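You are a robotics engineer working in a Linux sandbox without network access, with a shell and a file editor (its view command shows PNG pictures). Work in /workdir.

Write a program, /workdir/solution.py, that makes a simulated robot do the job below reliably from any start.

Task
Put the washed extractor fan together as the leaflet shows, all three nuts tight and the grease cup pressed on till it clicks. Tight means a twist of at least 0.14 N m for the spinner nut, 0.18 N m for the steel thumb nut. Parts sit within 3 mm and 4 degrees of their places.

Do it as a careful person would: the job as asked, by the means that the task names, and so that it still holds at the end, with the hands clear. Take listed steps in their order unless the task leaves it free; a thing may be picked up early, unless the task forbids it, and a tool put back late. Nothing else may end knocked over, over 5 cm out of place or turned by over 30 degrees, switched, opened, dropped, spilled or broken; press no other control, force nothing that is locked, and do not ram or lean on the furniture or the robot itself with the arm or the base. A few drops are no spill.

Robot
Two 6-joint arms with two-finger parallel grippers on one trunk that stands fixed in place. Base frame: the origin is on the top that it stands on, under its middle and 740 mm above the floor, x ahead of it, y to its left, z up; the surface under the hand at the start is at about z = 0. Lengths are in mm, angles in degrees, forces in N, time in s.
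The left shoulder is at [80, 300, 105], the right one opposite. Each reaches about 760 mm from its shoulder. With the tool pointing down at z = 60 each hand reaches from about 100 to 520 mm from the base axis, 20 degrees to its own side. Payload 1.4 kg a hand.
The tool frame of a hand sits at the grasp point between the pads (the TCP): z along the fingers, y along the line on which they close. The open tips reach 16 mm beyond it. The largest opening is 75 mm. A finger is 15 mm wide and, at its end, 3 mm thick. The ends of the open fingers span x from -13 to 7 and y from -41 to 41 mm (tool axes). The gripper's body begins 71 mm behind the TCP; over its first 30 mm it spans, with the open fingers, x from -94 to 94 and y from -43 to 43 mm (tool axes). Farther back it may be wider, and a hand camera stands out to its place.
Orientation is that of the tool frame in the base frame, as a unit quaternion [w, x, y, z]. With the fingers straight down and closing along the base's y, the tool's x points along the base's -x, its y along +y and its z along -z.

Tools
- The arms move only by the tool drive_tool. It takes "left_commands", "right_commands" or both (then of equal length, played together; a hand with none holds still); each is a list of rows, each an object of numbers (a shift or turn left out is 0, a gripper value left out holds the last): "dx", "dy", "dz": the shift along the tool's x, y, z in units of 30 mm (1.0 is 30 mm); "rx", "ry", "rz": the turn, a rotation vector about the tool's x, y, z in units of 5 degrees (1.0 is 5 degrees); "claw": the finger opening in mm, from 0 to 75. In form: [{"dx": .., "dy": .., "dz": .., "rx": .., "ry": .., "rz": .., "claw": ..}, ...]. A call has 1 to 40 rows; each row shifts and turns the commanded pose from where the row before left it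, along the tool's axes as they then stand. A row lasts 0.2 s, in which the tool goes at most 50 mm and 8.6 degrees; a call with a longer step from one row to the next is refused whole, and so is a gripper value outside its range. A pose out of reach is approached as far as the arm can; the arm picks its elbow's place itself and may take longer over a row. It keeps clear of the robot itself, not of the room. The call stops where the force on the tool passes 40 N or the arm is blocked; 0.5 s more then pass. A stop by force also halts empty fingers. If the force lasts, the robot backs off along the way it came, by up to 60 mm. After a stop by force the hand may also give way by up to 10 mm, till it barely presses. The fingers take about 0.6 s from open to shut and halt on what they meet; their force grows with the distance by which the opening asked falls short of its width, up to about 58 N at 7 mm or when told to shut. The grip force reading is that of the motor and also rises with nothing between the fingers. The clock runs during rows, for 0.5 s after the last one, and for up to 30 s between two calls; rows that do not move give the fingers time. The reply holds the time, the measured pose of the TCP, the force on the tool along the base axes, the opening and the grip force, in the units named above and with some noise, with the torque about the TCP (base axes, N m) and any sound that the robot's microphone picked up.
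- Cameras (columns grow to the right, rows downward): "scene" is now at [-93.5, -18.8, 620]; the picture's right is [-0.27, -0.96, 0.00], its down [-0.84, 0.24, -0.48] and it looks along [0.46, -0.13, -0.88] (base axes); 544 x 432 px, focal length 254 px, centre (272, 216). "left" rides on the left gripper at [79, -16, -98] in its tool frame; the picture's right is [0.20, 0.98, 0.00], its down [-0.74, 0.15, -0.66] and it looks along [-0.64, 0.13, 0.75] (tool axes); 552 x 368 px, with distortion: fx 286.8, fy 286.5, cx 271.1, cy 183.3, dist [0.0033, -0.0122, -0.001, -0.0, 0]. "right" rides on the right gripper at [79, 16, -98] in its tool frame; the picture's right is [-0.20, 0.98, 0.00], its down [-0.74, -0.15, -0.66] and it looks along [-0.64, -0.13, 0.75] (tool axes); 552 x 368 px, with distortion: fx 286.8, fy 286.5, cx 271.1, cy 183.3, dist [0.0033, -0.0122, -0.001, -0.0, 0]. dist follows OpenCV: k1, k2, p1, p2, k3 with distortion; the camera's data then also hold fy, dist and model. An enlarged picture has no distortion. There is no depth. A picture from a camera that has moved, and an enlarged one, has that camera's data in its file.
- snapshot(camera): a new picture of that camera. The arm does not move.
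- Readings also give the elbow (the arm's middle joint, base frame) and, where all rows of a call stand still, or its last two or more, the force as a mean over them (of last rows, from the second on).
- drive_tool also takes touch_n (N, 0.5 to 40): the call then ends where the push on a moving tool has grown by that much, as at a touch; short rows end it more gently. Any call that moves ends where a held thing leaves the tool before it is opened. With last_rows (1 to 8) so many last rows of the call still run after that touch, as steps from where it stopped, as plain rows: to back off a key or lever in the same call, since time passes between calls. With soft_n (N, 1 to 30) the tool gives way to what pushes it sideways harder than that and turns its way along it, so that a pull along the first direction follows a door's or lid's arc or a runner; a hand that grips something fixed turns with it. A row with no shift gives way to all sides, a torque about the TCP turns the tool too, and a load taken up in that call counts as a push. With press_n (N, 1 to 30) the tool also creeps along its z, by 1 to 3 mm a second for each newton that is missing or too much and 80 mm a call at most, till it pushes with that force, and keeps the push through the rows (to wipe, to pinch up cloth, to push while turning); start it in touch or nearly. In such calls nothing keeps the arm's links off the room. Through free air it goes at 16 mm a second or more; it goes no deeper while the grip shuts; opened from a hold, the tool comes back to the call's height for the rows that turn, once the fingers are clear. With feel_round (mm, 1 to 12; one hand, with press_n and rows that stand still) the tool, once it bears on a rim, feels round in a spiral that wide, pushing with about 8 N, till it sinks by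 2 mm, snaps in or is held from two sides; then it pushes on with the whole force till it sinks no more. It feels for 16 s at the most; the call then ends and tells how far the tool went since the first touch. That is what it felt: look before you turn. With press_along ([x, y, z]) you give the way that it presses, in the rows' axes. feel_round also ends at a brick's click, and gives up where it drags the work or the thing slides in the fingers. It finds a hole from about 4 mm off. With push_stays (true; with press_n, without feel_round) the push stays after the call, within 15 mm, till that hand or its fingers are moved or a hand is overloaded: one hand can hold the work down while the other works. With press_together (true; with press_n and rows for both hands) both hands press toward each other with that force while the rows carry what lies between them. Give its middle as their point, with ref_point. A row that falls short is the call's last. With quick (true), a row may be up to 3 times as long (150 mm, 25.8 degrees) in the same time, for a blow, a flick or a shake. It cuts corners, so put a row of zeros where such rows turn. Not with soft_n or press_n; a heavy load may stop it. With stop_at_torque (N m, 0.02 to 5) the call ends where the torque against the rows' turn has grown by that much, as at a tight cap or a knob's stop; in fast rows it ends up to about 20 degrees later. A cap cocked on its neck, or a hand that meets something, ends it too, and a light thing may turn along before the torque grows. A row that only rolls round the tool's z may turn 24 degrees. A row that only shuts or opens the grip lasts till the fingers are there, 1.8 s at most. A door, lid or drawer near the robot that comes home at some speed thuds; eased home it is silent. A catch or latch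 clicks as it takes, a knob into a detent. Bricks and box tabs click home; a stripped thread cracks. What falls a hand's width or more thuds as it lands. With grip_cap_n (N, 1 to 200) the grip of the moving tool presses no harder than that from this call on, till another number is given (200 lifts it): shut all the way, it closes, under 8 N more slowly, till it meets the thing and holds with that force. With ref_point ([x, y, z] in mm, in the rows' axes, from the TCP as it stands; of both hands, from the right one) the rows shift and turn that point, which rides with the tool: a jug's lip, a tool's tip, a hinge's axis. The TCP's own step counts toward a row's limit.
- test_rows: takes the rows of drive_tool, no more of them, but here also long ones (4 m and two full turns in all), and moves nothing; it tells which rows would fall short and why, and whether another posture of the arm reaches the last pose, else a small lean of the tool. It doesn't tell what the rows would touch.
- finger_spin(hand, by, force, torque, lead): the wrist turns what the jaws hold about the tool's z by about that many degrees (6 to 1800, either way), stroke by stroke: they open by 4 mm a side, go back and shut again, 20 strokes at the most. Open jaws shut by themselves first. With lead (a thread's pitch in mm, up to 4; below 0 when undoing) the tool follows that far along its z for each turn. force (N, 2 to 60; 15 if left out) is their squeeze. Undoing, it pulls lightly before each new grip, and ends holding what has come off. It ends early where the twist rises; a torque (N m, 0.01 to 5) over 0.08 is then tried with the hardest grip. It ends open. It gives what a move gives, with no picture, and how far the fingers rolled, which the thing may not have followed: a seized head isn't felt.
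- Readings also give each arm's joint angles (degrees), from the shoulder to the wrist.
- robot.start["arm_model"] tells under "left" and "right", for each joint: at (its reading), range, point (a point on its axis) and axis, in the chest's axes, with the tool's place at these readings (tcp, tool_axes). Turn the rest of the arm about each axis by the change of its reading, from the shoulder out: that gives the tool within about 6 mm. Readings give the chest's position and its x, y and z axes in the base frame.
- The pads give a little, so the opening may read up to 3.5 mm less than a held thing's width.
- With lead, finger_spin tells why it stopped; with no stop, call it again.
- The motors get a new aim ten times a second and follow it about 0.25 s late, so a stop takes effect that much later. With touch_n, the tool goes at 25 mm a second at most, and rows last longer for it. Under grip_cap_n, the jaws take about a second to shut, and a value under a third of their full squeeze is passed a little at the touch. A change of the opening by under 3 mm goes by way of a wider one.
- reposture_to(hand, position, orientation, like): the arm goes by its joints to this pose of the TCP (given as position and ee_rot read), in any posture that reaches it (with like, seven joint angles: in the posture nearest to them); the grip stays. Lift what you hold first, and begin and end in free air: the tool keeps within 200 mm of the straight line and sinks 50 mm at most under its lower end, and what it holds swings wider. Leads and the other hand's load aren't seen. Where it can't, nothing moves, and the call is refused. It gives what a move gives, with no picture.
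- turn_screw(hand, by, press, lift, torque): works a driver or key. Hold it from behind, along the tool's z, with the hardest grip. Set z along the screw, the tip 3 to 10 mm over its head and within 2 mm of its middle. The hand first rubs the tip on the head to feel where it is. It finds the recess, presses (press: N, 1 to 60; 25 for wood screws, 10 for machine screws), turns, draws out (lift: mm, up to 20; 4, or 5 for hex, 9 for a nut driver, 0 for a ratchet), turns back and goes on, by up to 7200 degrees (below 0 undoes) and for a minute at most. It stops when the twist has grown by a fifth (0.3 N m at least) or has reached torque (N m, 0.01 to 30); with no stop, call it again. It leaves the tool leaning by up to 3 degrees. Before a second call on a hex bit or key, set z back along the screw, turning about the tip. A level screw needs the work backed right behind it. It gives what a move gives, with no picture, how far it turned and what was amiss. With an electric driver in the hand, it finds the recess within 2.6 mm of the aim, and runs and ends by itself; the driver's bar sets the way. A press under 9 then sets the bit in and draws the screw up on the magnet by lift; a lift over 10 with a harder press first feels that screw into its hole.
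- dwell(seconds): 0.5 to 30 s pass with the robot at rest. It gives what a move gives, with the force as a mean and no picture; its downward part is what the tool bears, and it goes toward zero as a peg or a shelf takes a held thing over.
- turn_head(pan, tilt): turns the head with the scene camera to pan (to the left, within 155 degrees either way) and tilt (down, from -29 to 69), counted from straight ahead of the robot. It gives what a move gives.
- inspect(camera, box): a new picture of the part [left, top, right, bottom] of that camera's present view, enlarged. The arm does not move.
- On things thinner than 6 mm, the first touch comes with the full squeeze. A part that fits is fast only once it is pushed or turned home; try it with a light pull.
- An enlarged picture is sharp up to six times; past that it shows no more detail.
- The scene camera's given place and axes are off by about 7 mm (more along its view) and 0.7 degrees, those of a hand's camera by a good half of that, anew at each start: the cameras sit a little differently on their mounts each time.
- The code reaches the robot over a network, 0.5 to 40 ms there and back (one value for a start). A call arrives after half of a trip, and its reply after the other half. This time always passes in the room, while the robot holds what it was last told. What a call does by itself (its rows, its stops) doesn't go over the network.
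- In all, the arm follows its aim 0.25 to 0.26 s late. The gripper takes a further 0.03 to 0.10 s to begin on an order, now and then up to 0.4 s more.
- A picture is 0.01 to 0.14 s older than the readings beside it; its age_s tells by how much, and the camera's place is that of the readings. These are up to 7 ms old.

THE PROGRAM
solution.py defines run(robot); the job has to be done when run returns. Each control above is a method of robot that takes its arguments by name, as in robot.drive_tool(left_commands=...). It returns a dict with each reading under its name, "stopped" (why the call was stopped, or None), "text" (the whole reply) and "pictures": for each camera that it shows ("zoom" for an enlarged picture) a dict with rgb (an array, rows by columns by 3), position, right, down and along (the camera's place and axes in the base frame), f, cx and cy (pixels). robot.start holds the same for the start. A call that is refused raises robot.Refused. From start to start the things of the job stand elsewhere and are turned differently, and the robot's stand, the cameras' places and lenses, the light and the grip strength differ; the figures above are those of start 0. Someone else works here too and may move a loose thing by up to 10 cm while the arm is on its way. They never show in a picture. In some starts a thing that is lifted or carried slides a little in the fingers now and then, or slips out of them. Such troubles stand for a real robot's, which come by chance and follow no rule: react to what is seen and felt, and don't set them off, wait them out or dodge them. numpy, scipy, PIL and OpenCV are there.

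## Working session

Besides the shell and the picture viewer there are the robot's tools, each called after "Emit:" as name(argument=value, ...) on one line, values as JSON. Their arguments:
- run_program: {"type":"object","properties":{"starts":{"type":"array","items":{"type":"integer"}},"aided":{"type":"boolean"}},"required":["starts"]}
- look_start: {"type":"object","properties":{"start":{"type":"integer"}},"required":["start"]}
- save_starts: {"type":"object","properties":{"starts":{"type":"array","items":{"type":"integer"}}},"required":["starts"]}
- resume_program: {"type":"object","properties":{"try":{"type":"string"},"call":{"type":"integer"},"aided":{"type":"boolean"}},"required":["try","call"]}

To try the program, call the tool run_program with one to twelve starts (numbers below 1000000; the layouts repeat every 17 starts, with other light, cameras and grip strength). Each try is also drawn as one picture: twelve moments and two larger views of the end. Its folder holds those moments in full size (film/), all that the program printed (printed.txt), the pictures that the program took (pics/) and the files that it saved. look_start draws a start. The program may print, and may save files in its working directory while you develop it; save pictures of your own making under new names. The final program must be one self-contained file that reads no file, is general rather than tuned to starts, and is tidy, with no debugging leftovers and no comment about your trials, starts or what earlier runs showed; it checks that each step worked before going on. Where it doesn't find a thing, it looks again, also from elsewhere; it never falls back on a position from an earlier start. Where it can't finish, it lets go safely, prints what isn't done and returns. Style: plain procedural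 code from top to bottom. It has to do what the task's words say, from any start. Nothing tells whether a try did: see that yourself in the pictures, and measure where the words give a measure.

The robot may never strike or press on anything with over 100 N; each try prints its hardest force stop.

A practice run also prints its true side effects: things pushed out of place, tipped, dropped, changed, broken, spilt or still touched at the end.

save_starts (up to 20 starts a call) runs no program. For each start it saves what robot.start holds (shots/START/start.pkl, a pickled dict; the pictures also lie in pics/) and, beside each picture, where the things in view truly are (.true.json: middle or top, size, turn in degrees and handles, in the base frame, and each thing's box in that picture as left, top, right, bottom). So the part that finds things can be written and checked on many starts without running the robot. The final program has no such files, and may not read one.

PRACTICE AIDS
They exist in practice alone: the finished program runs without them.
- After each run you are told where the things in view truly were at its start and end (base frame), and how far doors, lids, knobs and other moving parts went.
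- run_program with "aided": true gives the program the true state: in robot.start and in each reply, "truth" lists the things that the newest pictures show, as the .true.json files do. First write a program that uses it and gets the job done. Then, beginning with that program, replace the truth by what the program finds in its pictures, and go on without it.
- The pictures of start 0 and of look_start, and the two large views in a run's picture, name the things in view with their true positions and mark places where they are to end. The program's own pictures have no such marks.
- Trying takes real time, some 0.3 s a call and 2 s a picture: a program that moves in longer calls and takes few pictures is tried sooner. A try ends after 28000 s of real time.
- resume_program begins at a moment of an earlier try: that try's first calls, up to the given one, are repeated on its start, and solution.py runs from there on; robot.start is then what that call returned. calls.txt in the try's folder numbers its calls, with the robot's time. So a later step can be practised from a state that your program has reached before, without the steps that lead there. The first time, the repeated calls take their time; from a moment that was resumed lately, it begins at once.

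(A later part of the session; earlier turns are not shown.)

```bash
cd /workdir && cat src/10_geom.py src/20_models.py src/30_vision.py
```

```text
"""Puts the extractor fan together: spacer, wheel, spinner nut, cowl, guard, thumb nuts, grease cup.

Every part is found by fitting its outline to the edges in pictures. The arms' readings are
corrected by a calibration made at the start against the motor plate. Poses are 4 x 4 matrices,
lengths are in mm and angles in degrees.
"""
import itertools
import re

import cv2
import numpy as np
from numpy.linalg import inv
from scipy.spatial.transform import Rotation

S = {}  # all that is known of the robot and the things, filled by run()

SIDE = {'left': 1.0, 'right': -1.0}
OTHER = {'left': 'right', 'right': 'left'}
UP = np.array([0.0, 0.0, 1.0])
DOWN = np.diag([-1.0, 1.0, -1.0])
TCP_FROM_WRIST = np.array([44.0, 0.0, 166.3])
UPPER_ARM, FOREARM = 264.0, np.array([-60.0, 0.0, 245.0])


def demand(condition, mishap):
    if not condition:
        raise RuntimeError(mishap)


# ---------------------------------------------------------------- geometry

def norm(v):
    return np.linalg.norm(v, axis=-1)


def unit(v):
    return np.asarray(v, float) / (norm(v)[..., None] + 1e-12)


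def wrap(angle, period=360.0):
    return (angle + period / 2) % period - period / 2


def heading(v):
    return float(np.degrees(np.arctan2(v[1], v[0])))


def rot(vector):
    return cv2.Rodrigues(np.radians(np.asarray(vector, float)))[0]


def rx(angle):
    return rot([angle, 0, 0])


def ry(angle):
    return rot([0, angle, 0])


def rz(angle):
    return rot([0, 0, angle])


def turn_of(T):
    return np.degrees(Rotation.from_matrix(T[:3, :3]).as_rotvec())


def swing(a, b):
    """The shortest rotation that takes direction a to direction b."""
    axis = np.cross(unit(a), unit(b))
    if norm(axis) < 1e-9:
        axis = np.cross(a, [0.6, 0.8, 0.0]) * 1e-9
    return rot(unit(axis * 1e9) * np.degrees(np.arctan2(norm(axis), unit(a) @ unit(b))))


def tilt_of(T, up=UP):
    return float(np.degrees(np.arccos(np.clip(T[:3, 2] @ up, -1, 1))))


def pose(R=np.eye(3), p=(0, 0, 0)):
    T = np.eye(4)
    T[:3, :3], T[:3, 3] = R, p
    return T


def shift(x=0.0, y=0.0, z=0.0):
    return pose(p=(x, y, z))


def step(x):
    """The pose of a small shift x[:3] and turn x[3:]."""
    return pose(rot(x[3:6]), x[:3])


def apply(T, points):
    return np.asarray(points, float) @ T[:3, :3].T + T[:3, 3]


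def blend(A, B, t):
    return pose(A[:3, :3] @ rot(t * turn_of(inv(A) @ B)), A[:3, 3] + t * (B[:3, 3] - A[:3, 3]))


def grid(xs, ys, zs):
    return np.array(list(itertools.product(xs, ys, zs)), float)


def ring(radius, z, count, x=0.0, y=0.0):
    a = np.linspace(0, 2 * np.pi, count, endpoint=False)
    return np.stack([x + radius * np.cos(a), y + radius * np.sin(a), np.full(count, float(z))], 1)


# ---------------------------------------------------------------- the arms' kinematics
# Joints q: swivel, shoulder, elbow, wrist pitch, wrist side lean, roll.

def arm_base(hand):
    return np.array([60.0, 300.0 * SIDE[hand], 0.0])


def nearest_hands(point):
    return sorted(S['hands'], key=lambda hand: norm(point - arm_base(hand)))


def links(hand, q):
    shoulder = pose(rz(q[0]), arm_base(hand)) @ pose(ry(q[1]), [20, 0, 105])
    elbow = shoulder @ pose(ry(q[2]), [0, 0, UPPER_ARM])
    wrist = elbow @ pose(ry(q[3] - 180), FOREARM)
    flange = wrist @ pose(rx(q[4]) @ rz(q[5]) @ DOWN, [0, 0, -74])
    return shoulder, elbow, wrist, flange, flange @ pose(p=TCP_FROM_WRIST)


def forward(hand, q):
    return links(hand, q)[-1]


def inverse(hand, T):
    """Joints for a tool pose as the motors read it; out of reach, the elbow comes out straight."""
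    flange = T[:3, 3] - T[:3, :3] @ TCP_FROM_WRIST - arm_base(hand)
    swivel = heading(flange)
    M = rz(-swivel) @ T[:3, :3] @ DOWN
    pitch = np.arctan2(M[0, 2], M[2, 2])
    out = norm(flange[:2]) + 74 * np.sin(pitch) - 20
    high = flange[2] + 74 * np.cos(pitch) - 105
    fore = norm(FOREARM)
    bend = np.arccos(np.clip((out ** 2 + high ** 2 - UPPER_ARM ** 2 - fore ** 2) / (2 * UPPER_ARM * fore), -1, 1))
    shoulder = np.arctan2(out, high) - np.arctan2(fore * np.sin(bend), UPPER_ARM + fore * np.cos(bend))
    elbow = bend - np.arctan2(FOREARM[0], FOREARM[2])
    rest = [shoulder, elbow, pitch + np.pi - shoulder - elbow,
            np.arcsin(np.clip(-M[1, 2], -1, 1)), np.arctan2(M[1, 0], M[1, 1])]
    return np.array([swivel, *np.degrees(rest)])


def leeway(q):
    """How far the joints are from the nearest end of their ranges."""
    return min(140 - abs(q[0]), q[1] + 88, 118 - q[1], 175 - q[2], (q[2] - 28) / 2,
               88 - abs(q[3]), 88 - abs(q[4]), 118 - abs(q[5]))


def footing(hand, errors):
    base = pose(p=arm_base(hand))
    return base @ step(errors[6:12]) @ inv(base)


def true_tool(hand, q, errors=None):
    """Where the tool truly is. errors: six joint offsets, the arm's footing, the tool's seat."""
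    e = S['errors'][hand] if errors is None else errors
    return footing(hand, e) @ forward(hand, q + e[:6]) @ step(e[12:18])


def joints_for(hand, T):
    """The joint readings at which the tool truly has pose T."""
    e = S['errors'][hand]
    return inverse(hand, inv(footing(hand, e)) @ T @ inv(step(e[12:18]))) - e[:6]


def joints_now(hand):
    return S['q'][hand] + [S['play'][hand], 0, 0, 0, 0, 0]


def tool_now(hand):
    return true_tool(hand, joints_now(hand))


# ---------------------------------------------------------------- the shapes of things
# circles: (x, y, radius, z); walls: (x, y, radius, foot, top); lines: pairs of points;
# solids, which hide what is behind them: (x, y, inner radius, radius, foot, top).

def rectangle(x0, y0, x1, y1, z):
    corners = [(x0, y0, z), (x1, y0, z), (x1, y1, z), (x0, y1, z)]
    return [(corners[i - 1], corners[i]) for i in range(4)]


def repeated(lines, count):
    return [tuple(np.array(line) @ rz(360 * k / count).T) for k in range(count) for line in lines]


BOARD_TOP, STUD_X = 8.0, 99.0
BLADE = np.array([(24, -11.4, 0), (58, -21, 0), (63, -19.6, 0), (70.5, -7, 0), (68.7, 8.5, 0),
                  (64, 20.3, 0), (59, 20.7, 0), (24, 11.3, 0)]) @ rx(22.7).T + [0, 0, 11]
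POSTS = (STUD_X, -STUD_X)
SHAPES = {
    'board': dict(radius=478, height=8, lines=rectangle(-160, -450, 160, 450, 7.5)),
    'leaflet': dict(lines=rectangle(-210, 0, 210, 300, 0)),
    'plate': dict(
        radius=152, height=120,
        circles=[(0, 0, 77.2, 15.2), (0, 0, 33.7, 12.2), (0, 0, 33.7, 31.6), (0, 0, 30, 36),
                 (0, 0, 3.75, 75.4), (0, 0, 2, 90)]
        + [(x, 0, r, z) for x in POSTS for r, z in ((6.35, 12.2), (6.35, 101.5), (2, 120))],
        walls=[(0, 0, 33.7, 12, 31.6), (0, 0, 3.75, 36, 75.4), (0, 0, 2.9, 76, 88.5)]
        + [(x, 0, r, a, b) for x in POSTS for r, a, b in ((6.35, 12, 101.5), (2.9, 102, 118.5))],
        lines=rectangle(-115, -100, 115, 100, 9.7) + rectangle(-45.1, -97.8, 45.1, -83.1, 12.2),
        solids=[(0, 0, -9, 33.7, 12.2, 31.6), (0, 0, -9, 30, 12, 36), (0, 0, -9, 3.75, 36, 75.4), (0, 0, -9, 2.9, 75, 89)]
        + [(x, 0, -9, r, a, b) for x in POSTS for r, a, b in ((6.35, 12.2, 101.5), (2.9, 101, 119))]),
    'spacer': dict(
        radius=12, height=10,
        circles=[(0, 0, 12, 0.3), (0, 0, 12, 9.5), (0, 0, 5.4, 10), (0, 0, 4.4, 8.8)],
        walls=[(0, 0, 12, 0.5, 9.5)],
        solids=[(0, 0, -9, 12, 0.3, 8.8), (0, 0, 5.4, 12, 0.3, 9.5)]),
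    'wheel': dict(
        radius=72, height=32,
        circles=[(0, 0, 20, 29.8), (0, 0, 18, 32), (0, 0, 4.2, 32)],
        walls=[(0, 0, 20, 20, 29.8)],
        lines=repeated([BLADE[i:i + 2] for i in (0, 2, 4, 6)], 5),
        solids=[(0, 0, -9, 20, 0, 29.8), (0, 0, -9, 18, 0, 32)],
        veils=[(x, y, -9, size, 11 - size / 3, 11 + size / 3) for r, size in ((33, 13), (54, 19)) for x, y, _ in ring(r, 0, 5)]),
    'spinner': dict(
        radius=15, height=20,
        circles=[(0, 0, 14.95, 0.6), (0, 0, 14.75, 15.3), (0, 0, 10.1, 20.4), (0, 0, 4.1, 0.6)],
        walls=[(0, 0, 14.95, 0.6, 14)],
        solids=[(0, 0, -9, 14.8, 0.6, 15.3), (0, 0, -9, 10.1, 0.6, 20.4)]),
    'cowl': dict(
        radius=82.5, height=90,
        circles=[(0, 0, 80, 0), (0, 0, 80, 90), (0, 0, 78.5, 90)],
        walls=[(0, 0, 80.8, 2, 88)],
        solids=[(0, 0, 78.5, 80, 0, 90)]),
    'guard': dict(
        radius=110, height=20,
        circles=[(0, 0, 85, 4.3), (0, 0, 85, 0), (0, 0, 79, 4.3), (0, 0, 20.3, 20.2), (0, 0, 29.9, 5)]
        + [(x, 0, r, z) for x in POSTS for r, z in ((11, 5), (11, 0), (4, 5))],
        walls=[(0, 0, 22, 5, 18)],
        lines=repeated([((32, y, 4), (77, y, 4)) for y in (-1.5, 1.5)], 8),
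        solids=[(0, 0, -9, 22, 0, 18), (0, 0, -9, 20.3, 0, 20.2), (0, 0, 79, 85, 0, 4.3)] + [(x, 0, 4, 11, 0, 5) for x in POSTS],
        veils=[(0, 0, -9, 85, 0, 4.3)]),
    'thumb': dict(
        radius=13, height=16,
        circles=[(0, 0, 12.7, 5.6), (0, 0, 12.7, 16), (0, 0, 3.25, 16), (0, 0, 3.25, 0), (0, 0, 7, 0), (0, 0, 7, 5.6)],
        walls=[(0, 0, 12.7, 5.6, 16), (0, 0, 7, 0, 5.6)],
        solids=[(0, 0, -9, 12.7, 5.6, 16), (0, 0, -9, 7, 0, 16)]),
    'cup': dict(
        radius=27, height=32,
        circles=[(0, 0, 27, 0.4), (0, 0, 27, 28.9), (0, 0, 24, 32), (0, 0, 22.4, 0.4)],
        walls=[(0, 0, 27, 0.4, 28.9)],
        solids=[(0, 0, -9, 27, 0.4, 28.9), (0, 0, -9, 24, 0.4, 32)]),
}
CAMERA_MOUNT = {'left': pose(rot([-34.36, -28.02, 74.77]), [79.5, -16.2, -97.2]),
                'right': pose(rot([-29.48, -36.3, 96.84]), [79.5, 16.2, -97.7])}
FINGER_TIP = np.array([-0.5, 0.0, 16.0])
FINGER_SLICES = [(-7, 6, 3, 16), (-30, 6, 7.5, -11), (-68, 6, 28, -60), (-75, 6, 28, -75)]  # x from, x to, thickness, z


def finger_shape(hand, opening):
    """The fingers' edges that the hand's camera sees."""
    lines = []
    for side in (1, -1):
        edges = [((5.9, 3.6, 12), (5.8, 7.2, -8)), ((6, 8.9, -14), (6, 23.1, -48)), ((7.6, 0.3, 13.7), (7.6, 1.8, 13.7))]
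        if opening / 2 - side * CAMERA_MOUNT[hand][1, 3] > 4:
            edges += [((-8.5, 0, 14), (-42, 1.55, -25)), ((-2.8, 0, 16), (4.2, 0, 16))]
        else:
            edges += [((2.2, 0, 12), (7.4, 2.8, -45))]
        lines += [(np.array(edge) + [-0.1, opening / 2, 0]) * [1, side, 1] for edge in edges]
    return dict(lines=lines)


def finger_blocks(opening):
    """The corners of the convex pieces that make up the two fingers."""
    return [np.array([(x, side * (opening / 2 + y), z) for x0, x1, thick, z in pair for x in (x0, x1) for y in (0, thick)])
            for side in (1, -1) for pair in zip(FINGER_SLICES, FINGER_SLICES[1:])]


def kind(name):
    return name.split()[0]


def shape_of(name):
    return SHAPES[kind(name)]


def cover(name):
    """A shape that only hides what lies behind it."""
    return dict(veils=shape_of(name)['solids'] + shape_of(name).get('veils', []))


def hull(name):
    shape = shape_of(name)
    if name == 'plate':
        return np.array([a for a, _ in shape['lines'][:4]] + [(x, 0, 120) for x in POSTS])
    radius = 85 if name == 'guard' else shape['radius']
    count = 8 if radius < 30 else 24
    ears = [ring(11, 0, 6, x) for x in POSTS] if name == 'guard' else []
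    inner = [ring(r, 0, 16) for r in (20, 45, 65)] if name in ('guard', 'wheel') else []
    return np.vstack([ring(radius, 0, count), ring(radius, shape['height'], count)] + ears + inner)


def middle(name, T):
    return apply(T, [0, 0, shape_of(name)['height'] / 2])


# ---------------------------------------------------------------- pictures and outline fitting

FACINGS = ring(1, 0, 12)[:6, :2]


def pixels(picture, points):
    """Image places of points given in the camera's frame."""
    return points[..., :2] / np.maximum(points[..., 2:], 5.0) * picture['f'] + [picture['cx'], picture['cy']]


def ray(picture, uv):
    uv = (np.asarray(uv, float) - [picture['cx'], picture['cy']]) / picture['f']
    return np.concatenate([uv, np.ones(uv.shape[:-1] + (1,))], -1)


def project(picture, points):
    return pixels(picture, apply(inv(picture['pose']), points))


def at_height(picture, uv, z):
    way, eye = ray(picture, uv) @ picture['pose'][:3, :3].T, picture['pose'][:3, 3]
    return eye + way * ((z - eye[2]) / np.minimum(way[..., 2:], -1e-3))


def sample(image, uv):
    return cv2.remap(image, uv[..., 0].astype(np.float32), uv[..., 1].astype(np.float32), cv2.INTER_LINEAR)


def camera_now(camera):
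    return S['scene'] if camera == 'scene' else tool_now(camera) @ S['mount'][camera]


def robot_blocks(hand, whole):
    """Convex pieces of a hand, and with whole of its arm too, in the room's frame."""
    T = tool_now(hand)
    blocks = [apply(T, block) for block in finger_blocks(S['read'][hand + '_grip_width'])]
    if whole:
        eye, cube = T @ CAMERA_MOUNT[hand], grid((-4, 4), (-4, 4), (-4, 4))
        blocks += [apply(T, grid((-94, 6), (-45, 45), (-66, -84))), apply(eye, grid((-11, 11), (-11, 11), (-3, -28))),
                   apply(T, np.vstack([ring(32, z, 10, -44) for z in (-84, -200)])),
                   np.vstack([apply(eye, cube - 15 * UP), apply(T, cube + [-20, 0, -105])])]
        frames = links(hand, S['q'][hand] + S['errors'][hand][:6])[:4]
        joints = apply(footing(hand, S['errors'][hand]), [arm_base(hand) + 35 * UP] + [frame[:3, 3] for frame in frames])
        ball = np.vstack([ring(42, 0, 8), ring(30, 30, 6), ring(30, -30, 6)])
        blocks += [np.vstack([a + ball, b + ball]) for a, b in zip(joints, joints[1:])]
    return blocks


def mask_robot(picture):
    camera, mask = picture['camera'], np.zeros(picture['rgb'].shape[:2], np.uint8)
    for hand in (SIDE if camera == 'scene' else [camera]):
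        for block in robot_blocks(hand, camera == 'scene'):
            points = apply(inv(picture['pose']), block)
            if points[:, 2].max() > 20:
                corners = cv2.convexHull(np.clip(pixels(picture, points), -2e4, 2e4).astype(np.int32))
                cv2.fillConvexPoly(mask, corners, 1)
    rim = 2 * int(2 + picture['f'] * (0.002 if camera == 'scene' else 0.004)) + 1
    return cv2.dilate(mask, np.ones((rim, rim), np.uint8)) > 0


def add_gradients(picture):
    """Adds each colour's gradients, in hundredths, and the strength of the grain."""
    image = cv2.GaussianBlur(np.sqrt(picture['rgb'].astype(np.float32) + 8), (0, 0), 0.9) * 2000
    picture['gx'] = np.int16(cv2.Scharr(image, cv2.CV_32F, 1, 0) / 32)
    picture['gy'] = np.int16(cv2.Scharr(image, cv2.CV_32F, 0, 1) / 32)
    picture['grain'] = max(0.25, float(np.median(abs(picture['gx'][::3, ::3]))) / 100)
    return picture


def photo(camera, points, spare=0.0):
    """An enlarged picture round these points of the room, with so many mm to spare."""
    full = S['start']['pictures'][camera]
    size = np.array(full['rgb'].shape[1::-1], float)
    eye = camera_now(camera)
    seen = apply(inv(eye), np.atleast_2d(points))
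    uv = pixels(full, seen)
    extra = spare * full['f'] / max(seen[:, 2].mean(), 50)
    low, high = np.clip(uv.min(0) - extra, 0, size), np.clip(uv.max(0) + extra, 0, size)
    box = size * np.clip(((high - low) / size).max(), 1 / 6, 1)
    corner = np.clip((low + high - box) / 2, 0, size - box)
    reply = act('inspect', camera=camera, box=[int(v) for v in (*corner, *(corner + box))])
    picture = add_gradients(dict(reply['pictures']['zoom'], pose=eye, camera=camera))
    picture['mask'] = mask_robot(picture)
    return picture


def outline(shape, eye, spacing):
    """Points on a shape's edges as seen from eye, their directions, and which edge each is on."""
    points, ways = [], []
    for x, y, radius, z in shape.get('circles', ()):
        circle = ring(1, 0, int(np.clip(2 * np.pi * radius / spacing, 8, 120)))
        points.append(circle * radius + [x, y, z])
        ways.append(circle[:, [1, 0, 2]] * [-1, 1, 0])
    lines = list(shape.get('lines', ()))
    for x, y, radius, foot, top in shape.get('walls', ()):
        far = np.hypot(eye[0] - x, eye[1] - y)
        for side in (1, -1) if far > radius + 1 else ():
            a = np.arctan2(eye[1] - y, eye[0] - x) + side * np.arccos(radius / far)
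            lines.append([(x + radius * np.cos(a), y + radius * np.sin(a), z) for z in (foot, top)])
    for a, b in np.array(lines, float):
        count = int(np.clip(norm(b - a) / spacing, 2, 60))
        points.append(a + (b - a) * (np.arange(count)[:, None] + 0.5) / count)
        ways.append(np.tile(unit(b - a), (count, 1)))
    return np.vstack(points), np.vstack(ways), np.repeat(np.arange(len(points)), [len(p) for p in points])


def hidden(solids, eye, points, grow):
    """Which points lie behind one of these upright tubes or cylinders."""
    if not solids:
        return np.zeros(len(points), bool)
    x, y, inner, outer, foot, top = np.array(solids, float).T[:, :, None]
    vx, vy, vz = (eye - points).T
    vz = np.where(abs(vz) < 1e-6, 1e-6, vz)
    ta, tb = (foot - grow - points[:, 2]) / vz, (top + grow - points[:, 2]) / vz
    t0, t1 = np.clip(np.minimum(ta, tb), 0, 1), np.clip(np.maximum(ta, tb), 0, 1)
    px, py = points[:, 0] - x, points[:, 1] - y
    closest = np.clip(-(px * vx + py * vy) / (vx ** 2 + vy ** 2 + 1e-9), t0, t1)
    near, first, last = (np.hypot(px + t * vx, py + t * vy) for t in (closest, t0, t1))
    return ((t1 > t0) & (near < outer + grow) & (np.maximum(first, last) > inner - grow)).any(0)


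def visible(picture, shape, M, others=()):
    """The edge points of a shape at pose M in the camera that are in sight, with image places and normals."""
    eye = inv(M)[:3, 3]
    points, ways, edge = outline(shape, eye, 5 * norm(eye) / picture['f'])
    seen = apply(M, points)
    uv = pixels(picture, seen)
    along = unit(pixels(picture, apply(M, points + 0.1 * ways)) - uv)
    keep = ~hidden(shape.get('solids'), eye, points, -0.15)
    whole = max(keep.sum(), 1)
    keep &= (seen[:, 2] > 20) & (uv > 4).all(1) & (uv < np.array(picture['mask'].shape[::-1]) - 5).all(1)
    keep[keep] = ~picture['mask'][uv[keep, 1].astype(int), uv[keep, 0].astype(int)]
    for other, N in others:
        keep &= ~hidden(other.get('solids', []) + other.get('veils', []), inv(N)[:3, 3], apply(inv(N), seen), 0.8)
    return points[keep], uv[keep], along[keep, ::-1] * [1, -1], edge[keep], keep.sum() / whole


def edges_near(picture, uv, normals, reach):
    """Offsets along the normals, and strengths, of the picture's edges that run the same way."""
    offsets = np.arange(-reach - 1, reach + 2.0)
    along = normals[:, ::-1] * [-1, 1]
    gx = gy = 0
    for side in (-2, 0, 2):
        places = uv[:, None] + offsets[None, :, None] * normals[:, None] + side * along[:, None]
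        gx, gy = gx + sample(picture['gx'], places) / np.float32(300), gy + sample(picture['gy'], places) / np.float32(300)
    across, lengthwise = (np.sqrt(((gx * d[:, None, :1] + gy * d[:, None, 1:]) ** 2).mean(2)) for d in (normals, along))
    a, b, c = across[:, :-2], across[:, 1:-1], across[:, 2:]
    peak = (b > a) & (b >= c) & (b > 0.4 + 1.5 * picture['grain']) & (lengthwise[:, 1:-1] < 0.5 * b)
    strength = np.where(peak, b * b / (b * b + (1.5 + 3 * picture['grain']) ** 2), 0)
    return offsets[1:-1] + np.where(peak, 0.5 * (a - c) / np.minimum(a - 2 * b + c, -1e-6), 0), strength


def align(layers, sigma, reach, x=None, rounds=7):
    """Fits unknowns x, of prior spread sigma, so that the layers' outlines lie on the pictures' edges.

    A layer is (picture, shape, function from x to the shape's pose in the camera); edges are sought
    from reach mm away. Gives x and for each layer its marks: the share of its points that lie on
    an edge, the share of them that is in sight, and the length of clear edge that it explains, by facing."""
    sigma = np.asarray(sigma, float)
    x = np.zeros(len(sigma)) if x is None else np.array(x, float)
    for turn in range(rounds):
        poses = [place(x) for _, _, place in layers]
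        terms, marks = [], [(0.0, 0.0, np.zeros(len(FACINGS)))] * len(layers)
        for i, (picture, shape, place) in enumerate(layers):
            if 'circles' not in shape and 'lines' not in shape:
                continue
            others = [(o[1], N) for j, (o, N) in enumerate(zip(layers, poses)) if j != i and o[0] is picture]
            points, uv, normals, edge, share = visible(picture, shape, poses[i], others)
            if len(points) < 8:
                continue
            per_mm = picture['f'] / np.median(apply(poses[i], points)[:, 2])
            finest = max(0.8, 0.2 * per_mm)
            width = finest * max(1, reach * per_mm / finest) ** max(0, 1 - turn / max(rounds - 2, 1))
            J = np.stack([((pixels(picture, apply(place(x + 0.01 * e), points)) - uv) * normals).sum(1) * 100
                          for e in np.eye(len(x))], 1)
            variance = 3 * width ** 2 + np.bincount(edge)[edge] * (0.1 * per_mm) ** 2
            length = 5 / per_mm / np.exp(-0.5 * (norm(uv[:, None] - uv) / 2) ** 2).sum(1) if turn == rounds - 1 else 0
            terms.append((i, share, 2 * length * (FACINGS @ normals.T) ** 2, J, width, variance, *edges_near(picture, uv, normals, int(2.5 * width + 2))))
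        change = np.zeros(len(x))
        for _ in range(3):
            A, b = np.diag(1 / sigma ** 2), -x / sigma ** 2
            for i, share, lengths, J, width, variance, offsets, strength in terms:
                pull = strength * np.exp(-0.5 * ((offsets - (J @ change)[:, None]) / width) ** 2)
                total = pull.sum(1)
                weight = 1 / (total + 0.2) / variance
                A += J.T @ (J * (weight * total)[:, None])
                b += J.T @ (weight * (pull * offsets).sum(1))
                marks[i] = (float((total > 0.15).mean()), float(share), lengths @ (np.minimum(total, 1) - 0.3))
            change = np.linalg.solve(A, b)
        x += change
    return x, marks


def edge_field(picture, blur):
    """Edge directions as doubled angles, in thousandths, so that an outline can be slid over them."""
    if 'edges' not in picture:
        xx, yy, xy = (np.einsum('ijk,ijk->ij', picture[a], picture[b], dtype=np.float32)
                      for a, b in (('gx', 'gx'), ('gy', 'gy'), ('gx', 'gy')))
        scale = ~picture['mask'] / (xx + yy + np.float32(3 * (150 + 400 * picture['grain']) ** 2)) * 1000
        picture['edges'] = cv2.merge([np.int16((xx - yy) * scale), np.int16(2 * xy * scale)])
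    if picture.get('blur') != blur:
        picture['blur'], picture['field'] = blur, cv2.GaussianBlur(picture['edges'], (0, 0), blur)
    return picture['field']


def slide(picture, shape, M, reach, others=(), blur=1.5, even=False):
    """How well a shape's outline matches the picture at every shift of up to reach pixels.

    With even, edges of all directions count alike, however long they are."""
    _, uv, normals, _, _ = visible(picture, shape, M, others)
    size = 2 * reach + 1
    if not len(uv):
        return np.zeros((size, size))
    low, (a, b) = np.rint(uv.min(0)), normals.T
    u, v = np.rint(uv - low).astype(int).T
    weight = 1 / ((normals @ normals.T) ** 6).sum(1, keepdims=True) if even else np.ones(1)
    doubled = np.float32(np.stack([a * a - b * b, 2 * a * b], 1) * weight / (1000 * weight.mean() * (len(uv) + 10)))
    window = cv2.warpAffine(edge_field(picture, blur), np.c_[np.eye(2), reach - low],
                            (u.max() + size, v.max() + size), flags=cv2.INTER_NEAREST)
    if reach < 20:
        patches = np.lib.stride_tricks.sliding_window_view(window, (size, size), (0, 1))[v, u]
        return np.tensordot(doubled, patches, 2)
    stencil = np.zeros((v.max() + 1, u.max() + 1, 2), np.float32)
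    np.add.at(stencil, (v, u), doubled)
    return cv2.matchTemplate(np.float32(window), stencil, cv2.TM_CCORR)


def best_shift(score):
    v, u = np.unravel_index(score.argmax(), score.shape)
    return np.array([u, v]) - len(score) // 2


def slid(picture, shape, M, reach, others=()):
    """The pose M, in the camera, moved across the view by up to reach mm to where the outline fits best."""
    centre = apply(M, [0, 0, shape.get('height', 0) / 2])
    per_mm = picture['f'] / max(centre[2], 60)
    moved = best_shift(slide(picture, shape, M, int(min(reach * per_mm, 150)) + 1, others))
    return shift(*moved / per_mm) @ M


def seen_at(picture, T):
    return lambda x, M=inv(picture['pose']) @ T: M


def scenery(picture, skip):
    """Layers for the things that may stand in the way of the view."""
    places = {**S['at'], **{name: tool_now(hand) @ S['grip'][hand] for hand, name in S['held'].items() if name}}
    return [(picture, cover(name), seen_at(picture, T)) for name, T in places.items() if name not in (*skip, 'leaflet')]
```

```bash
cd /workdir && cat src/40_motion.py src/50_calib.py
```

```text
# ---------------------------------------------------------------- moving the arms

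STIFFNESS = np.array([80.0, 80.0, 80.0, 10.0, 10.0, 10.0])  # N m a radian
SWIVEL_PLAY = 0.14
WEIGHT = {'spacer': 0.05, 'wheel': 1.0, 'spinner': 0.15, 'cowl': 1.0, 'guard': 1.0, 'thumb': 0.35, 'cup': 0.2}  # N
PARKED = {hand: np.array([0.0, -40.0, 95.0, 50.0, 0.0, -100.0 * side]) for hand, side in SIDE.items()}
STRETCHED = {hand: np.array([0.0, 15.0, 45.0, 45.0, 0.0, -100.0 * side]) for hand, side in SIDE.items()}
READY = np.array([0.0, -25.0, 85.0, 72.0, 0.0, 0.0])


def take_readings(reply):
    S['read'] = reply
    for hand, side in SIDE.items():
        j = reply[hand + '_joint angles']
        q = np.array([-side * j[0], j[1], j[3], j[4], side * (j[5] - 90), side * j[6]])
        tcp = forward(hand, q)[:3, 3]
        J = np.stack([(forward(hand, q + 0.1 * e)[:3, 3] - tcp) * 10 for e in np.eye(6)], 1)
        q = q + J.T @ np.linalg.solve(J @ J.T + 12 * np.eye(3), reply[hand + '_position'] - tcp)
        turned = q[0] - S['q'].get(hand, q)[0]
        S['play'][hand] = float(np.clip(S['play'].get(hand, 0) - turned, -SWIVEL_PLAY, SWIVEL_PLAY))
        S['q'][hand] = q


def act(name, **arguments):
    try:
        reply = getattr(S['robot'], name)(**arguments)
    except S['robot'].Refused as refusal:
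        raise RuntimeError('%s was refused: %s' % (name, refusal))
    if 'left_position' in reply:
        take_readings(reply)
    for sound in re.findall('click|snap|pop', reply['text'].partition('heard')[2]):
        S['clicked'] = sound != 'pop' and (S['clicked'] or 'cup' in S['held'].values())
    dbg_call(name, arguments, reply)  #DBG
    return reply


def opening(hand):
    return S['read'][hand + '_grip_width']


def strain(hand, q, point, force, twist=0.0):
    """How far the aim must lie from the joints q for an upward force at a point of the tool and a twist about the upright."""
    T = forward(hand, q)
    moves = [forward(hand, q + 0.1 * e) @ inv(T) for e in np.eye(6)]
    work = [force * (apply(M @ T, point) - apply(T, point))[2] / 1000 + twist * M[1, 0] for M in moves]
    return np.degrees(np.array(work) / np.radians(0.1) / STIFFNESS)


def dead_band(hand):
    """By how much friction keeps each joint short of its aim."""
    reach = norm((S['read'][hand + '_position'] - arm_base(hand))[:2])
    return np.array([0.25, 0.11 + reach / 740, 0.45, 0.4, 0.36, 0.33])


def sag(hand, q):
    name = S['held'][hand]
    return strain(hand, q, middle(name, S['grip'][hand]), WEIGHT[kind(name)]) if name else np.zeros(6)


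def set_aim(hand, q):
    """Commands joints close to the present ones outright, not as a step from the last command; tells whether the robot took them."""
    T, side = forward(hand, q), SIDE[hand]
    try:
        act('reposture_to', hand=hand, position=T[:3, 3].tolist(),
            orientation=np.roll(Rotation.from_matrix(T[:3, :3]).as_quat(), 1).tolist(),
            like=np.array([-side * q[0], q[1], 0, q[2], q[3], 90 + side * q[4], side * q[5]]).tolist())
    except RuntimeError:
        return False
    return True


def aim_of(hand):
    """The joints as commanded; at the start and after a call that was cut short they are set anew."""
    if S['aim'][hand] is None:
        q = S['q'][hand] + sag(hand, S['q'][hand])
        S['aim'][hand] = q if set_aim(hand, q) else S['q'][hand]
    return S['aim'][hand]


def lead_of(hand):
    """By how much the joints' aim pulls against their friction."""
    return aim_of(hand) - S['q'][hand] - sag(hand, S['q'][hand])


def row_between(A, B):
    D = inv(A) @ B
    return dict(zip(('dx', 'dy', 'dz', 'rx', 'ry', 'rz'), np.r_[D[:3, 3] / 30, turn_of(D) / 5].tolist()))


def drive(hand, aims, pace=30.0, spin=7.5, claw=None, rest=0, **options):
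    """Commands these joints one after another, at most pace mm and spin degrees a row.

    False where turning a nut was cut short; any other stop is an error."""
    corners = [aim_of(hand)] + list(aims)
    way = corners[:1]
    for a, b in zip(corners, corners[1:]):
        way += list(np.linspace(a, b, int(abs(b - a).max() / 4) + 2)[1:])
    poses = [forward(hand, q) for q in way]
    clock = np.cumsum([0] + [max(norm(B[:3, 3] - A[:3, 3]) / pace, norm(turn_of(inv(A) @ B)) / spin, 1e-6)
                             for A, B in zip(poses, poses[1:])])
    poses = [forward(hand, [np.interp(t, clock, joint) for joint in np.transpose(way)])
             for t in np.linspace(0, clock[-1], int(clock[-1]) + 2)]
    rows = [row_between(A, B) if aims else {} for A, B in zip(poses, poses[1:])] + [{} for _ in range(rest)]
    if claw is not None:
        rows[0]['claw'] = float(np.clip(claw, 0, 75))
    if spin > 8.5:
        options['quick'] = True
    for first in range(0, len(rows), 40):
        S['aim'][hand] = None
        reply = act('drive_tool', **{hand + '_commands': rows[first:first + 40]}, **options)
        if 'stop_at_torque' in options and any(word in (reply['stopped'] or '') for word in ('torque', 'held thing')):
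            return False
        demand(not reply['stopped'], reply['stopped'])
        demand('out of reach' not in reply['text'], 'the %s arm fell short' % hand)
    S['aim'][hand] = way[-1]
    return True


def follow(hand, way, pace=30.0, push=0.0, **options):
    """Takes the joints along a way, each aimed a little ahead against its friction, pushing down by so many N."""
    band = dead_band(hand)
    aims, lead, last = [], np.clip(lead_of(hand), -band, band), S['q'][hand]
    for q in way:
        lead = np.clip(lead + 4 * (q - last), -0.85 * band, 0.85 * band)
        aims.append(q + lead + sag(hand, q) + (strain(hand, q, FINGER_TIP, -push) if push else 0))
        last = q
    return drive(hand, aims, pace, **options)


def straight(hand, A, B):
    count = int(max(norm(B[:3, 3] - A[:3, 3]) / 4, norm(turn_of(inv(A) @ B)) / 5)) + 1
    return [joints_for(hand, blend(A, B, (k + 1) / count)) for k in range(count)]


def glide(hand, T, pace=10.0, **options):
    return follow(hand, straight(hand, tool_now(hand), T), pace, **options)


def lean_on(hand, lead, **options):
    """Aims the joints so far from where they are."""
    aim_of(hand)
    drive(hand, [S['q'][hand] + sag(hand, S['q'][hand]) + lead], **options)


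def settle(hand, T, points=(FINGER_TIP,), within=0.6, tries=12):
    """Corrects the aim till these points of the tool are where pose T has them.

    The last bit is left to the shoulder, for the height, and to the wrist, which have the finest steps."""
    where = lambda pose_: apply(pose_, points) * [1, 1, 0.4]
    for count in range(tries):
        q, now = joints_now(hand), tool_now(hand)
        miss, askew = where(T) - where(now), norm(turn_of(inv(now) @ T)) > 1.0 + 0.08 * count
        if norm(miss).max() < within * (1 + count / 20) and not askew:
            break
        lack = joints_for(hand, T) - q
        if askew or norm(miss).max() > 3.5:
            lack *= abs(lack) > 0.12
        else:
            J = np.stack([(where(true_tool(hand, q + e)) - where(now)).ravel() for e in np.diag([0, 1, 0, 1, 1, 1])], 1)
            lack = np.linalg.solve(J.T @ J + 0.3 * np.eye(6), J.T @ miss.ravel())
            lack *= abs(lack) * abs(J).max(0) > 0.35 * within
        way, lead = np.sign(lack), lead_of(hand)
        lean_on(hand, np.clip(np.where(way, way * np.maximum(way * lead, 0.6 * dead_band(hand)) + 0.85 * lack, 0.3 * lead), -3, 3))
    dbg('   settle', count, miss.ravel() / np.tile([1, 1, 0.4], len(points)))  #DBG


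def dip(hand, depth):
    """Lowers the hand by the shoulder alone, which at the studs' height moves it straight down."""
    reach = norm((S['read'][hand + '_position'] - arm_base(hand))[:2]) - 20
    lean_on(hand, np.eye(6)[1] * (dead_band(hand) + np.degrees(depth / reach)), pace=2.5)


def set_claw(hand, width, force=200):
    drive(hand, [], claw=width, rest=1, grip_cap_n=force)


def park(hand):
    if not S['parked'][hand]:
        follow(hand, route(hand, READY) + [PARKED[hand]], 40)
        S['parked'][hand] = True


def wake(hand):
    park(OTHER[hand])
    if S['parked'][hand]:
        S['parked'][hand] = False
        follow(hand, [READY], 40, spin=12)


# ---------------------------------------------------------------- keeping clear of things

HAND_BODY = np.vstack([grid(np.linspace(-94, 94, 11), np.linspace(-43, 43, 5), (-71,)),
                       grid((-94, -45, 0, 50, 104), (-48, 0, 48), (-100, -135)), grid((-85, 0), (-40, 40), (-180, -230))])
# the open hand as the robot keeps it off itself: x, y, z, radius, and how far y follows the opening
HAND_BALLS = np.vstack([np.linspace(a, b, 5) * [1, side, 1, 1, side] for side in (1, -1) for a, b in (
    ((-3, 35, 8, 21, 0.5), (-3, 55, -66, 21, 0.5)), ((-81, 44, -64, 33, 0), (-16, 34, -46, 33, 0.15)))] + [(85, 0, -105, 32, 0)])


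def finger_points(width):
    slices = np.array(FINGER_SLICES, float)[::-1]
    points = []
    for z in (16, 8, -2, -11, -25, -40, -58):
        x0, x1, thick = (np.interp(z, slices[:, 3], slices[:, i]) for i in range(3))
        points += [(x, side * (width / 2 + y), z) for x in np.linspace(x0, x1, 2 + int((x1 - x0) / 14))
                   for y in (0, thick) for side in (1, -1)]
    return np.array(points)


def tube_gap(points, inner, outer, foot, top, x=0.0, y=0.0):
    radius = np.hypot(points[:, 0] - x, points[:, 1] - y)
    side, over = np.maximum(radius - outer, inner - radius), np.maximum(points[:, 2] - top, foot - points[:, 2])
    return np.hypot(np.maximum(side, 0), np.maximum(over, 0)) + np.minimum(np.maximum(side, over), 0)


def box_gap(points, low, high):
    out = np.maximum(np.array(low) - points, points - np.array(high))
    return norm(np.maximum(out, 0)) + np.minimum(out.max(1), 0)


def gap(points, skip=(), ground=True):
    """The least distance from these points to the things, the robot's feet, the table and the bounds of the work place."""
    gaps = [tube_gap(points, -9, 24, 0, 700), tube_gap(points, -9, 50, 0, 25)]
    gaps += [tube_gap(points - arm_base(hand), -9, 55, 0, 145) for hand in SIDE]
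    on_board = apply(inv(S['board']), points)
    gaps.append(-box_gap(on_board, (-600, -700, -900), (380, 690, 900)))
    if ground:
        gaps += [points[:, 2], box_gap(on_board, (-160, -450, -50), (160, 450, BOARD_TOP))]
    for name, T in S['at'].items():
        if name in skip:
            continue
        local = apply(inv(T), points)
        if name == 'leaflet':
            gaps.append(box_gap(local, (-210, -10, -400), (210, 300, 0)))
            continue
        if name == 'plate' and ground:
            gaps.append(box_gap(local, (-115, -100, 0), (115, 100, 12)))
        if norm(local[:, :2]).min() < shape_of(name)['radius'] + 60:
            gaps += [tube_gap(local, a, b, foot, top, x, y) for x, y, a, b, foot, top in cover(name)['veils']]
    return float(min(g.min() for g in gaps))


def self_gap(hand, q, width=None):
    """How far the hand is from where the arm would halt to keep off the trunk and the arms' feet and upper arms."""
    shoulder, elbow, wrist, _, tool = links(hand, q)
    arm = np.vstack([np.linspace(elbow[:3, 3], wrist[:3, 3], 6), np.linspace(wrist[:3, 3], apply(tool, [-44, 0, -90]), 4)])
    shut = 75 - (opening(hand) if width is None else width)
    points, gaps = apply(tool, HAND_BALLS[:, :3] - HAND_BALLS[:, 4:] * [0, shut, 0]), [norm(arm[:, :2]).min() - 72]
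    own, other = arm_base(hand), arm_base(OTHER[hand])
    for a, b, radius in ((own + [18, -80, 43], own + [18, 80, 43], 15), (shoulder[:3, 3], apply(shoulder, [-62, 0, UPPER_ARM]), 35),
                         (other + [18, -80, 43], other + [18, 80, 43], 19), (other + [20, 0, 60], other + [0, 0, 130], 45),
                         (0 * UP, 700 * UP, 15), (0 * UP, 36 * UP, 40)):
        along = np.clip((points - a) @ (b - a) / norm(b - a) ** 2, 0, 1)
        gaps.append((norm(points - a - along[:, None] * (b - a)) - HAND_BALLS[:, 3] - radius).min())
    return min(gaps)


def carried_points(hand, width=None):
    points = [HAND_BODY, finger_points(opening(hand) if width is None else width)]
    if S['held'][hand]:
        points.append(apply(S['grip'][hand], hull(S['held'][hand])))
    return np.vstack(points)


def raised(hand, T, rise):
    """The pose T lifted, leaning outward as far as the wrist needs for it, and drawn outward as far as the upper arm does."""
    outward, room = rz(heading(T[:3, 3] - arm_base(hand))), self_gap(hand, joints_for(hand, T))
    for least, away, lean in itertools.product((min(room - 1, 9), min(room - 4, 2)), range(0, int(rise) + 1, 8), range(0, 61, 3)):
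        lifted = pose(outward @ ry(-lean) @ outward.T @ T[:3, :3], T[:3, 3] + outward @ [away, 0, rise])
        q = joints_for(hand, lifted)
        if leeway(q) > 1.5 and self_gap(hand, q) > least:
            return lifted
    raise RuntimeError('the %s hand cannot rise here' % hand)


def lift(hand, rise, pace=6.0):
    T = tool_now(hand)
    follow(hand, [joints_for(hand, raised(hand, T, z)) for z in np.linspace(0, rise, int(rise / 5) + 2)[1:]], pace)


def ladder(hand, q, room):
    """The joints q, and those of ever higher poses over them, as far as there is room."""
    rungs = [q]
    for rise in (20, 40, 80, 120, 160, 200, 240, 280):
        try:
            T = raised(hand, true_tool(hand, q), rise)
        except RuntimeError:
            break
        if T[2, 3] > 380 or room(joints_for(hand, T)) < min(room(q) - 3, 8):
            break
        rungs.append(joints_for(hand, T))
    return rungs


def route(hand, goal):
    """The lowest way of the joints to goal on which the hand and its load keep clear of everything, if need be with a detour."""
    start, points = S['q'][hand], carried_points(hand)
    room = lambda q: min(gap(apply(true_tool(hand, q), points)), self_gap(hand, q) + 3)
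    up, down, at_ends = ladder(hand, start, room), ladder(hand, goal, room), min(room(start), room(goal))
    heights = sorted(itertools.product(range(len(up)), range(len(down))), key=sum)
    detours = [0] * len(heights) + list(S['chance'].normal(0, [6, 8, 14, 10, 5, 25], (1500, 6)) * np.linspace(0.8, 2.5, 1500)[:, None])
    best = (-1e9, None)
    for (i, j), detour in zip(itertools.cycle(heights), detours):
        via = (up[i] + down[j]) / 2 + detour
        if np.any(detour) and leeway(via) < 3:
            continue
        way = np.vstack([np.linspace(end, via, int(abs((end - via) / [2, 2, 2, 2, 5, 5]).max()) + 2) for end in (up[i], down[j])])
        least = 1e9
        for q in S['chance'].permutation(way):
            least = min(least, room(q))
            if least <= best[0]:
                break
        if least > best[0]:
            best = (least, up[1:i + 1] + [via] + down[j::-1])
        if best[0] > 16 or ((len(way) < 11 or np.any(detour)) and best[0] > min(at_ends - 2, 11)):
            return best[1]
    demand(best[0] > 6, 'no clear way for the %s arm' % hand)
    return best[1]


def travel(hand, goal):
    """Takes the arm through free air to the joints goal."""
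    wake(hand)
    follow(hand, route(hand, goal), 25.0 if S['held'][hand] else 40.0)
    _q = S['q'][hand]  #DBG
    set_aim(hand, aim_of(hand))
    abs(S['q'][hand] - _q).max() > 0.3 and dbg('resync', S['q'][hand] - _q, lead_of(hand))  #DBG


def hover(hand, T, rise, claw=None):
    """Takes the hand, opened so wide, to so far over pose T."""
    if claw is not None:
        set_claw(hand, claw)
    travel(hand, joints_for(hand, raised(hand, T, rise)))


# ---------------------------------------------------------------- calibration

ERROR_SPREAD = np.array([1, 0.7, 0.7, 3, 2, 2, 12, 10, 6, 0.8, 0.8, 0.01, 0.6, 0.6, 5, 0.25, 0.25, 0.25])


def in_view(hand, T, point):
    x, y, z = apply(inv(T @ S['mount'][hand]), point)
    return z > 50 and abs(x / z) < 0.45 and -0.45 < y / z < 0.05


def view_postures(hand, target, count):
    """Postures, as unlike each other as may be, from which the hand's camera sees a point."""
    chance, points, found = S['chance'], carried_points(hand, 75), []
    for _ in range(6000):
        swivel = heading(target - arm_base(hand)) + chance.uniform(-50, 50)
        place = arm_base(hand) + rz(swivel) @ [chance.uniform(170, 430), 0, chance.uniform(150, 240)]
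        T = pose(rz(swivel) @ ry(-chance.uniform(0, 28)) @ rx(chance.uniform(-15, 15)) @ rz(chance.uniform(-100, 100)) @ DOWN, place)
        over_board = abs(apply(inv(S['board']), place)[1]) < 450 and place[0] > 130
        if over_board and in_view(hand, T, target) and leeway(joints_for(hand, T)) > 3 and gap(apply(T, points)) > 40:
            found.append(joints_for(hand, T))
            if len(found) == 8 * count:
                break
    unlike = lambda a, b: norm((a - b) / [15, 12, 15, 10, 10, 45])
    chosen = found[:1]
    while len(chosen) < min(count, len(found)):
        chosen.append(max(found, key=lambda q: min(unlike(q, c) for c in chosen)))
    return sorted(chosen, key=lambda q: q[5])


def fit_mount(hand, pictures):
    """Finds how the camera sits on the hand from the fingers' outline."""
    M = inv(CAMERA_MOUNT[hand])
    guesses = []
    for depth in range(-12, 13, 3):
        score = sum(slide(p, finger_shape(hand, p['opening']), shift(z=depth) @ M, 55) for p in pictures)
        guesses.append((score.max(), [*(best_shift(score) * (118 + depth) / pictures[0]['f']), depth, 0, 0, 0]))
    layers = [(p, finger_shape(hand, p['opening']), lambda x: step(x) @ M) for p in pictures]
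    x, marks = align(layers, [5, 5, 5, 0.35, 0.35, 0.35], 1.2, max(guesses)[1], rounds=9)
    dbg('mount', hand, x, marks); dbg_draw('mount', layers, x)  #DBG
    demand(np.mean([mark[0] for mark in marks]) > 0.5, 'the %s fingers are not seen' % hand)
    S['mount'][hand] = inv(step(x) @ M)


def fit_arm(hand, sights):
    """Finds the arm's errors from sights: (joints, true pose of the tool, the point that was looked at)."""
    def misses(errors):
        rows = []
        for q, T, point in sights:
            E = true_tool(hand, q, errors) @ inv(T)
            rows += [(apply(E, point) - point) / 0.6, turn_of(E) / 0.14]
        return np.concatenate(rows + [errors / ERROR_SPREAD])

    errors = S['errors'][hand].copy()
    for turn in range(5):
        miss = misses(errors)
        J = np.stack([(misses(errors + 0.01 * e) - miss) * 100 for e in np.eye(len(errors))], 1)
        off = norm(miss[:-len(errors)].reshape(-1, 6)) / np.sqrt(6)
        weight = np.r_[np.repeat(1 / np.sqrt(1 + (off / 2) ** 2 * (turn > 0)), 6), np.ones(len(errors))]
        errors -= np.linalg.lstsq(J * weight[:, None], miss * weight, rcond=None)[0]
    dbg('arm', hand, errors, off)  #DBG
    S['errors'][hand] = errors
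    return off


def calibrate(hand):
    """Looks at the plate from many postures to learn where the hand truly is."""
    survey()
    plate, views, finger_views = S['at']['plate'], [], []
    for k, q in enumerate(view_postures(hand, apply(plate, 40 * UP), 10)):
        travel(hand, q)
        set_claw(hand, (75, 24, 75, 48)[k % 4])
        views.append((joints_now(hand), photo(hand, apply(plate, hull('plate')), 25)))
        if k < 6:
            picture = photo(hand, apply(tool_now(hand), grid((6,), (-50, 50), (20, -30))), 6)
            finger_views.append(dict(picture, opening=opening(hand), mask=np.zeros_like(picture['mask'])))
    demand(len(views) >= 4 and follow_plate() < 1.5, 'the %s hand got no steady view of the plate' % hand)
    fit_mount(hand, finger_views)
    sights, centre = [], np.array([0, 0, 60.0])
    for q, picture in views:
        M = inv(picture['pose']) @ plate
        M = pose(swing(apply(M, centre), apply(slid(picture, SHAPES['plate'], M, 45), centre))) @ M
        layers = [(picture, SHAPES['plate'], lambda x: M @ step(x))]
        x, marks = align(layers, [20, 20, 20, 5, 5, 5], 5, rounds=10)
        marks[0][0] < 0.7 and dbg('  sight', q, x, marks)  #DBG
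        if marks[0][0] > 0.55:
            sights.append((q, plate @ inv(M @ step(x)) @ inv(S['mount'][hand]), apply(plate, [0, 0, 40])))
    if len(sights) < 4 or np.median(fit_arm(hand, sights)) > 2.5:
        S['errors'][hand] = np.zeros(18)
        raise RuntimeError('the %s arm could not be calibrated' % hand)
    S['hands'].append(hand)
```

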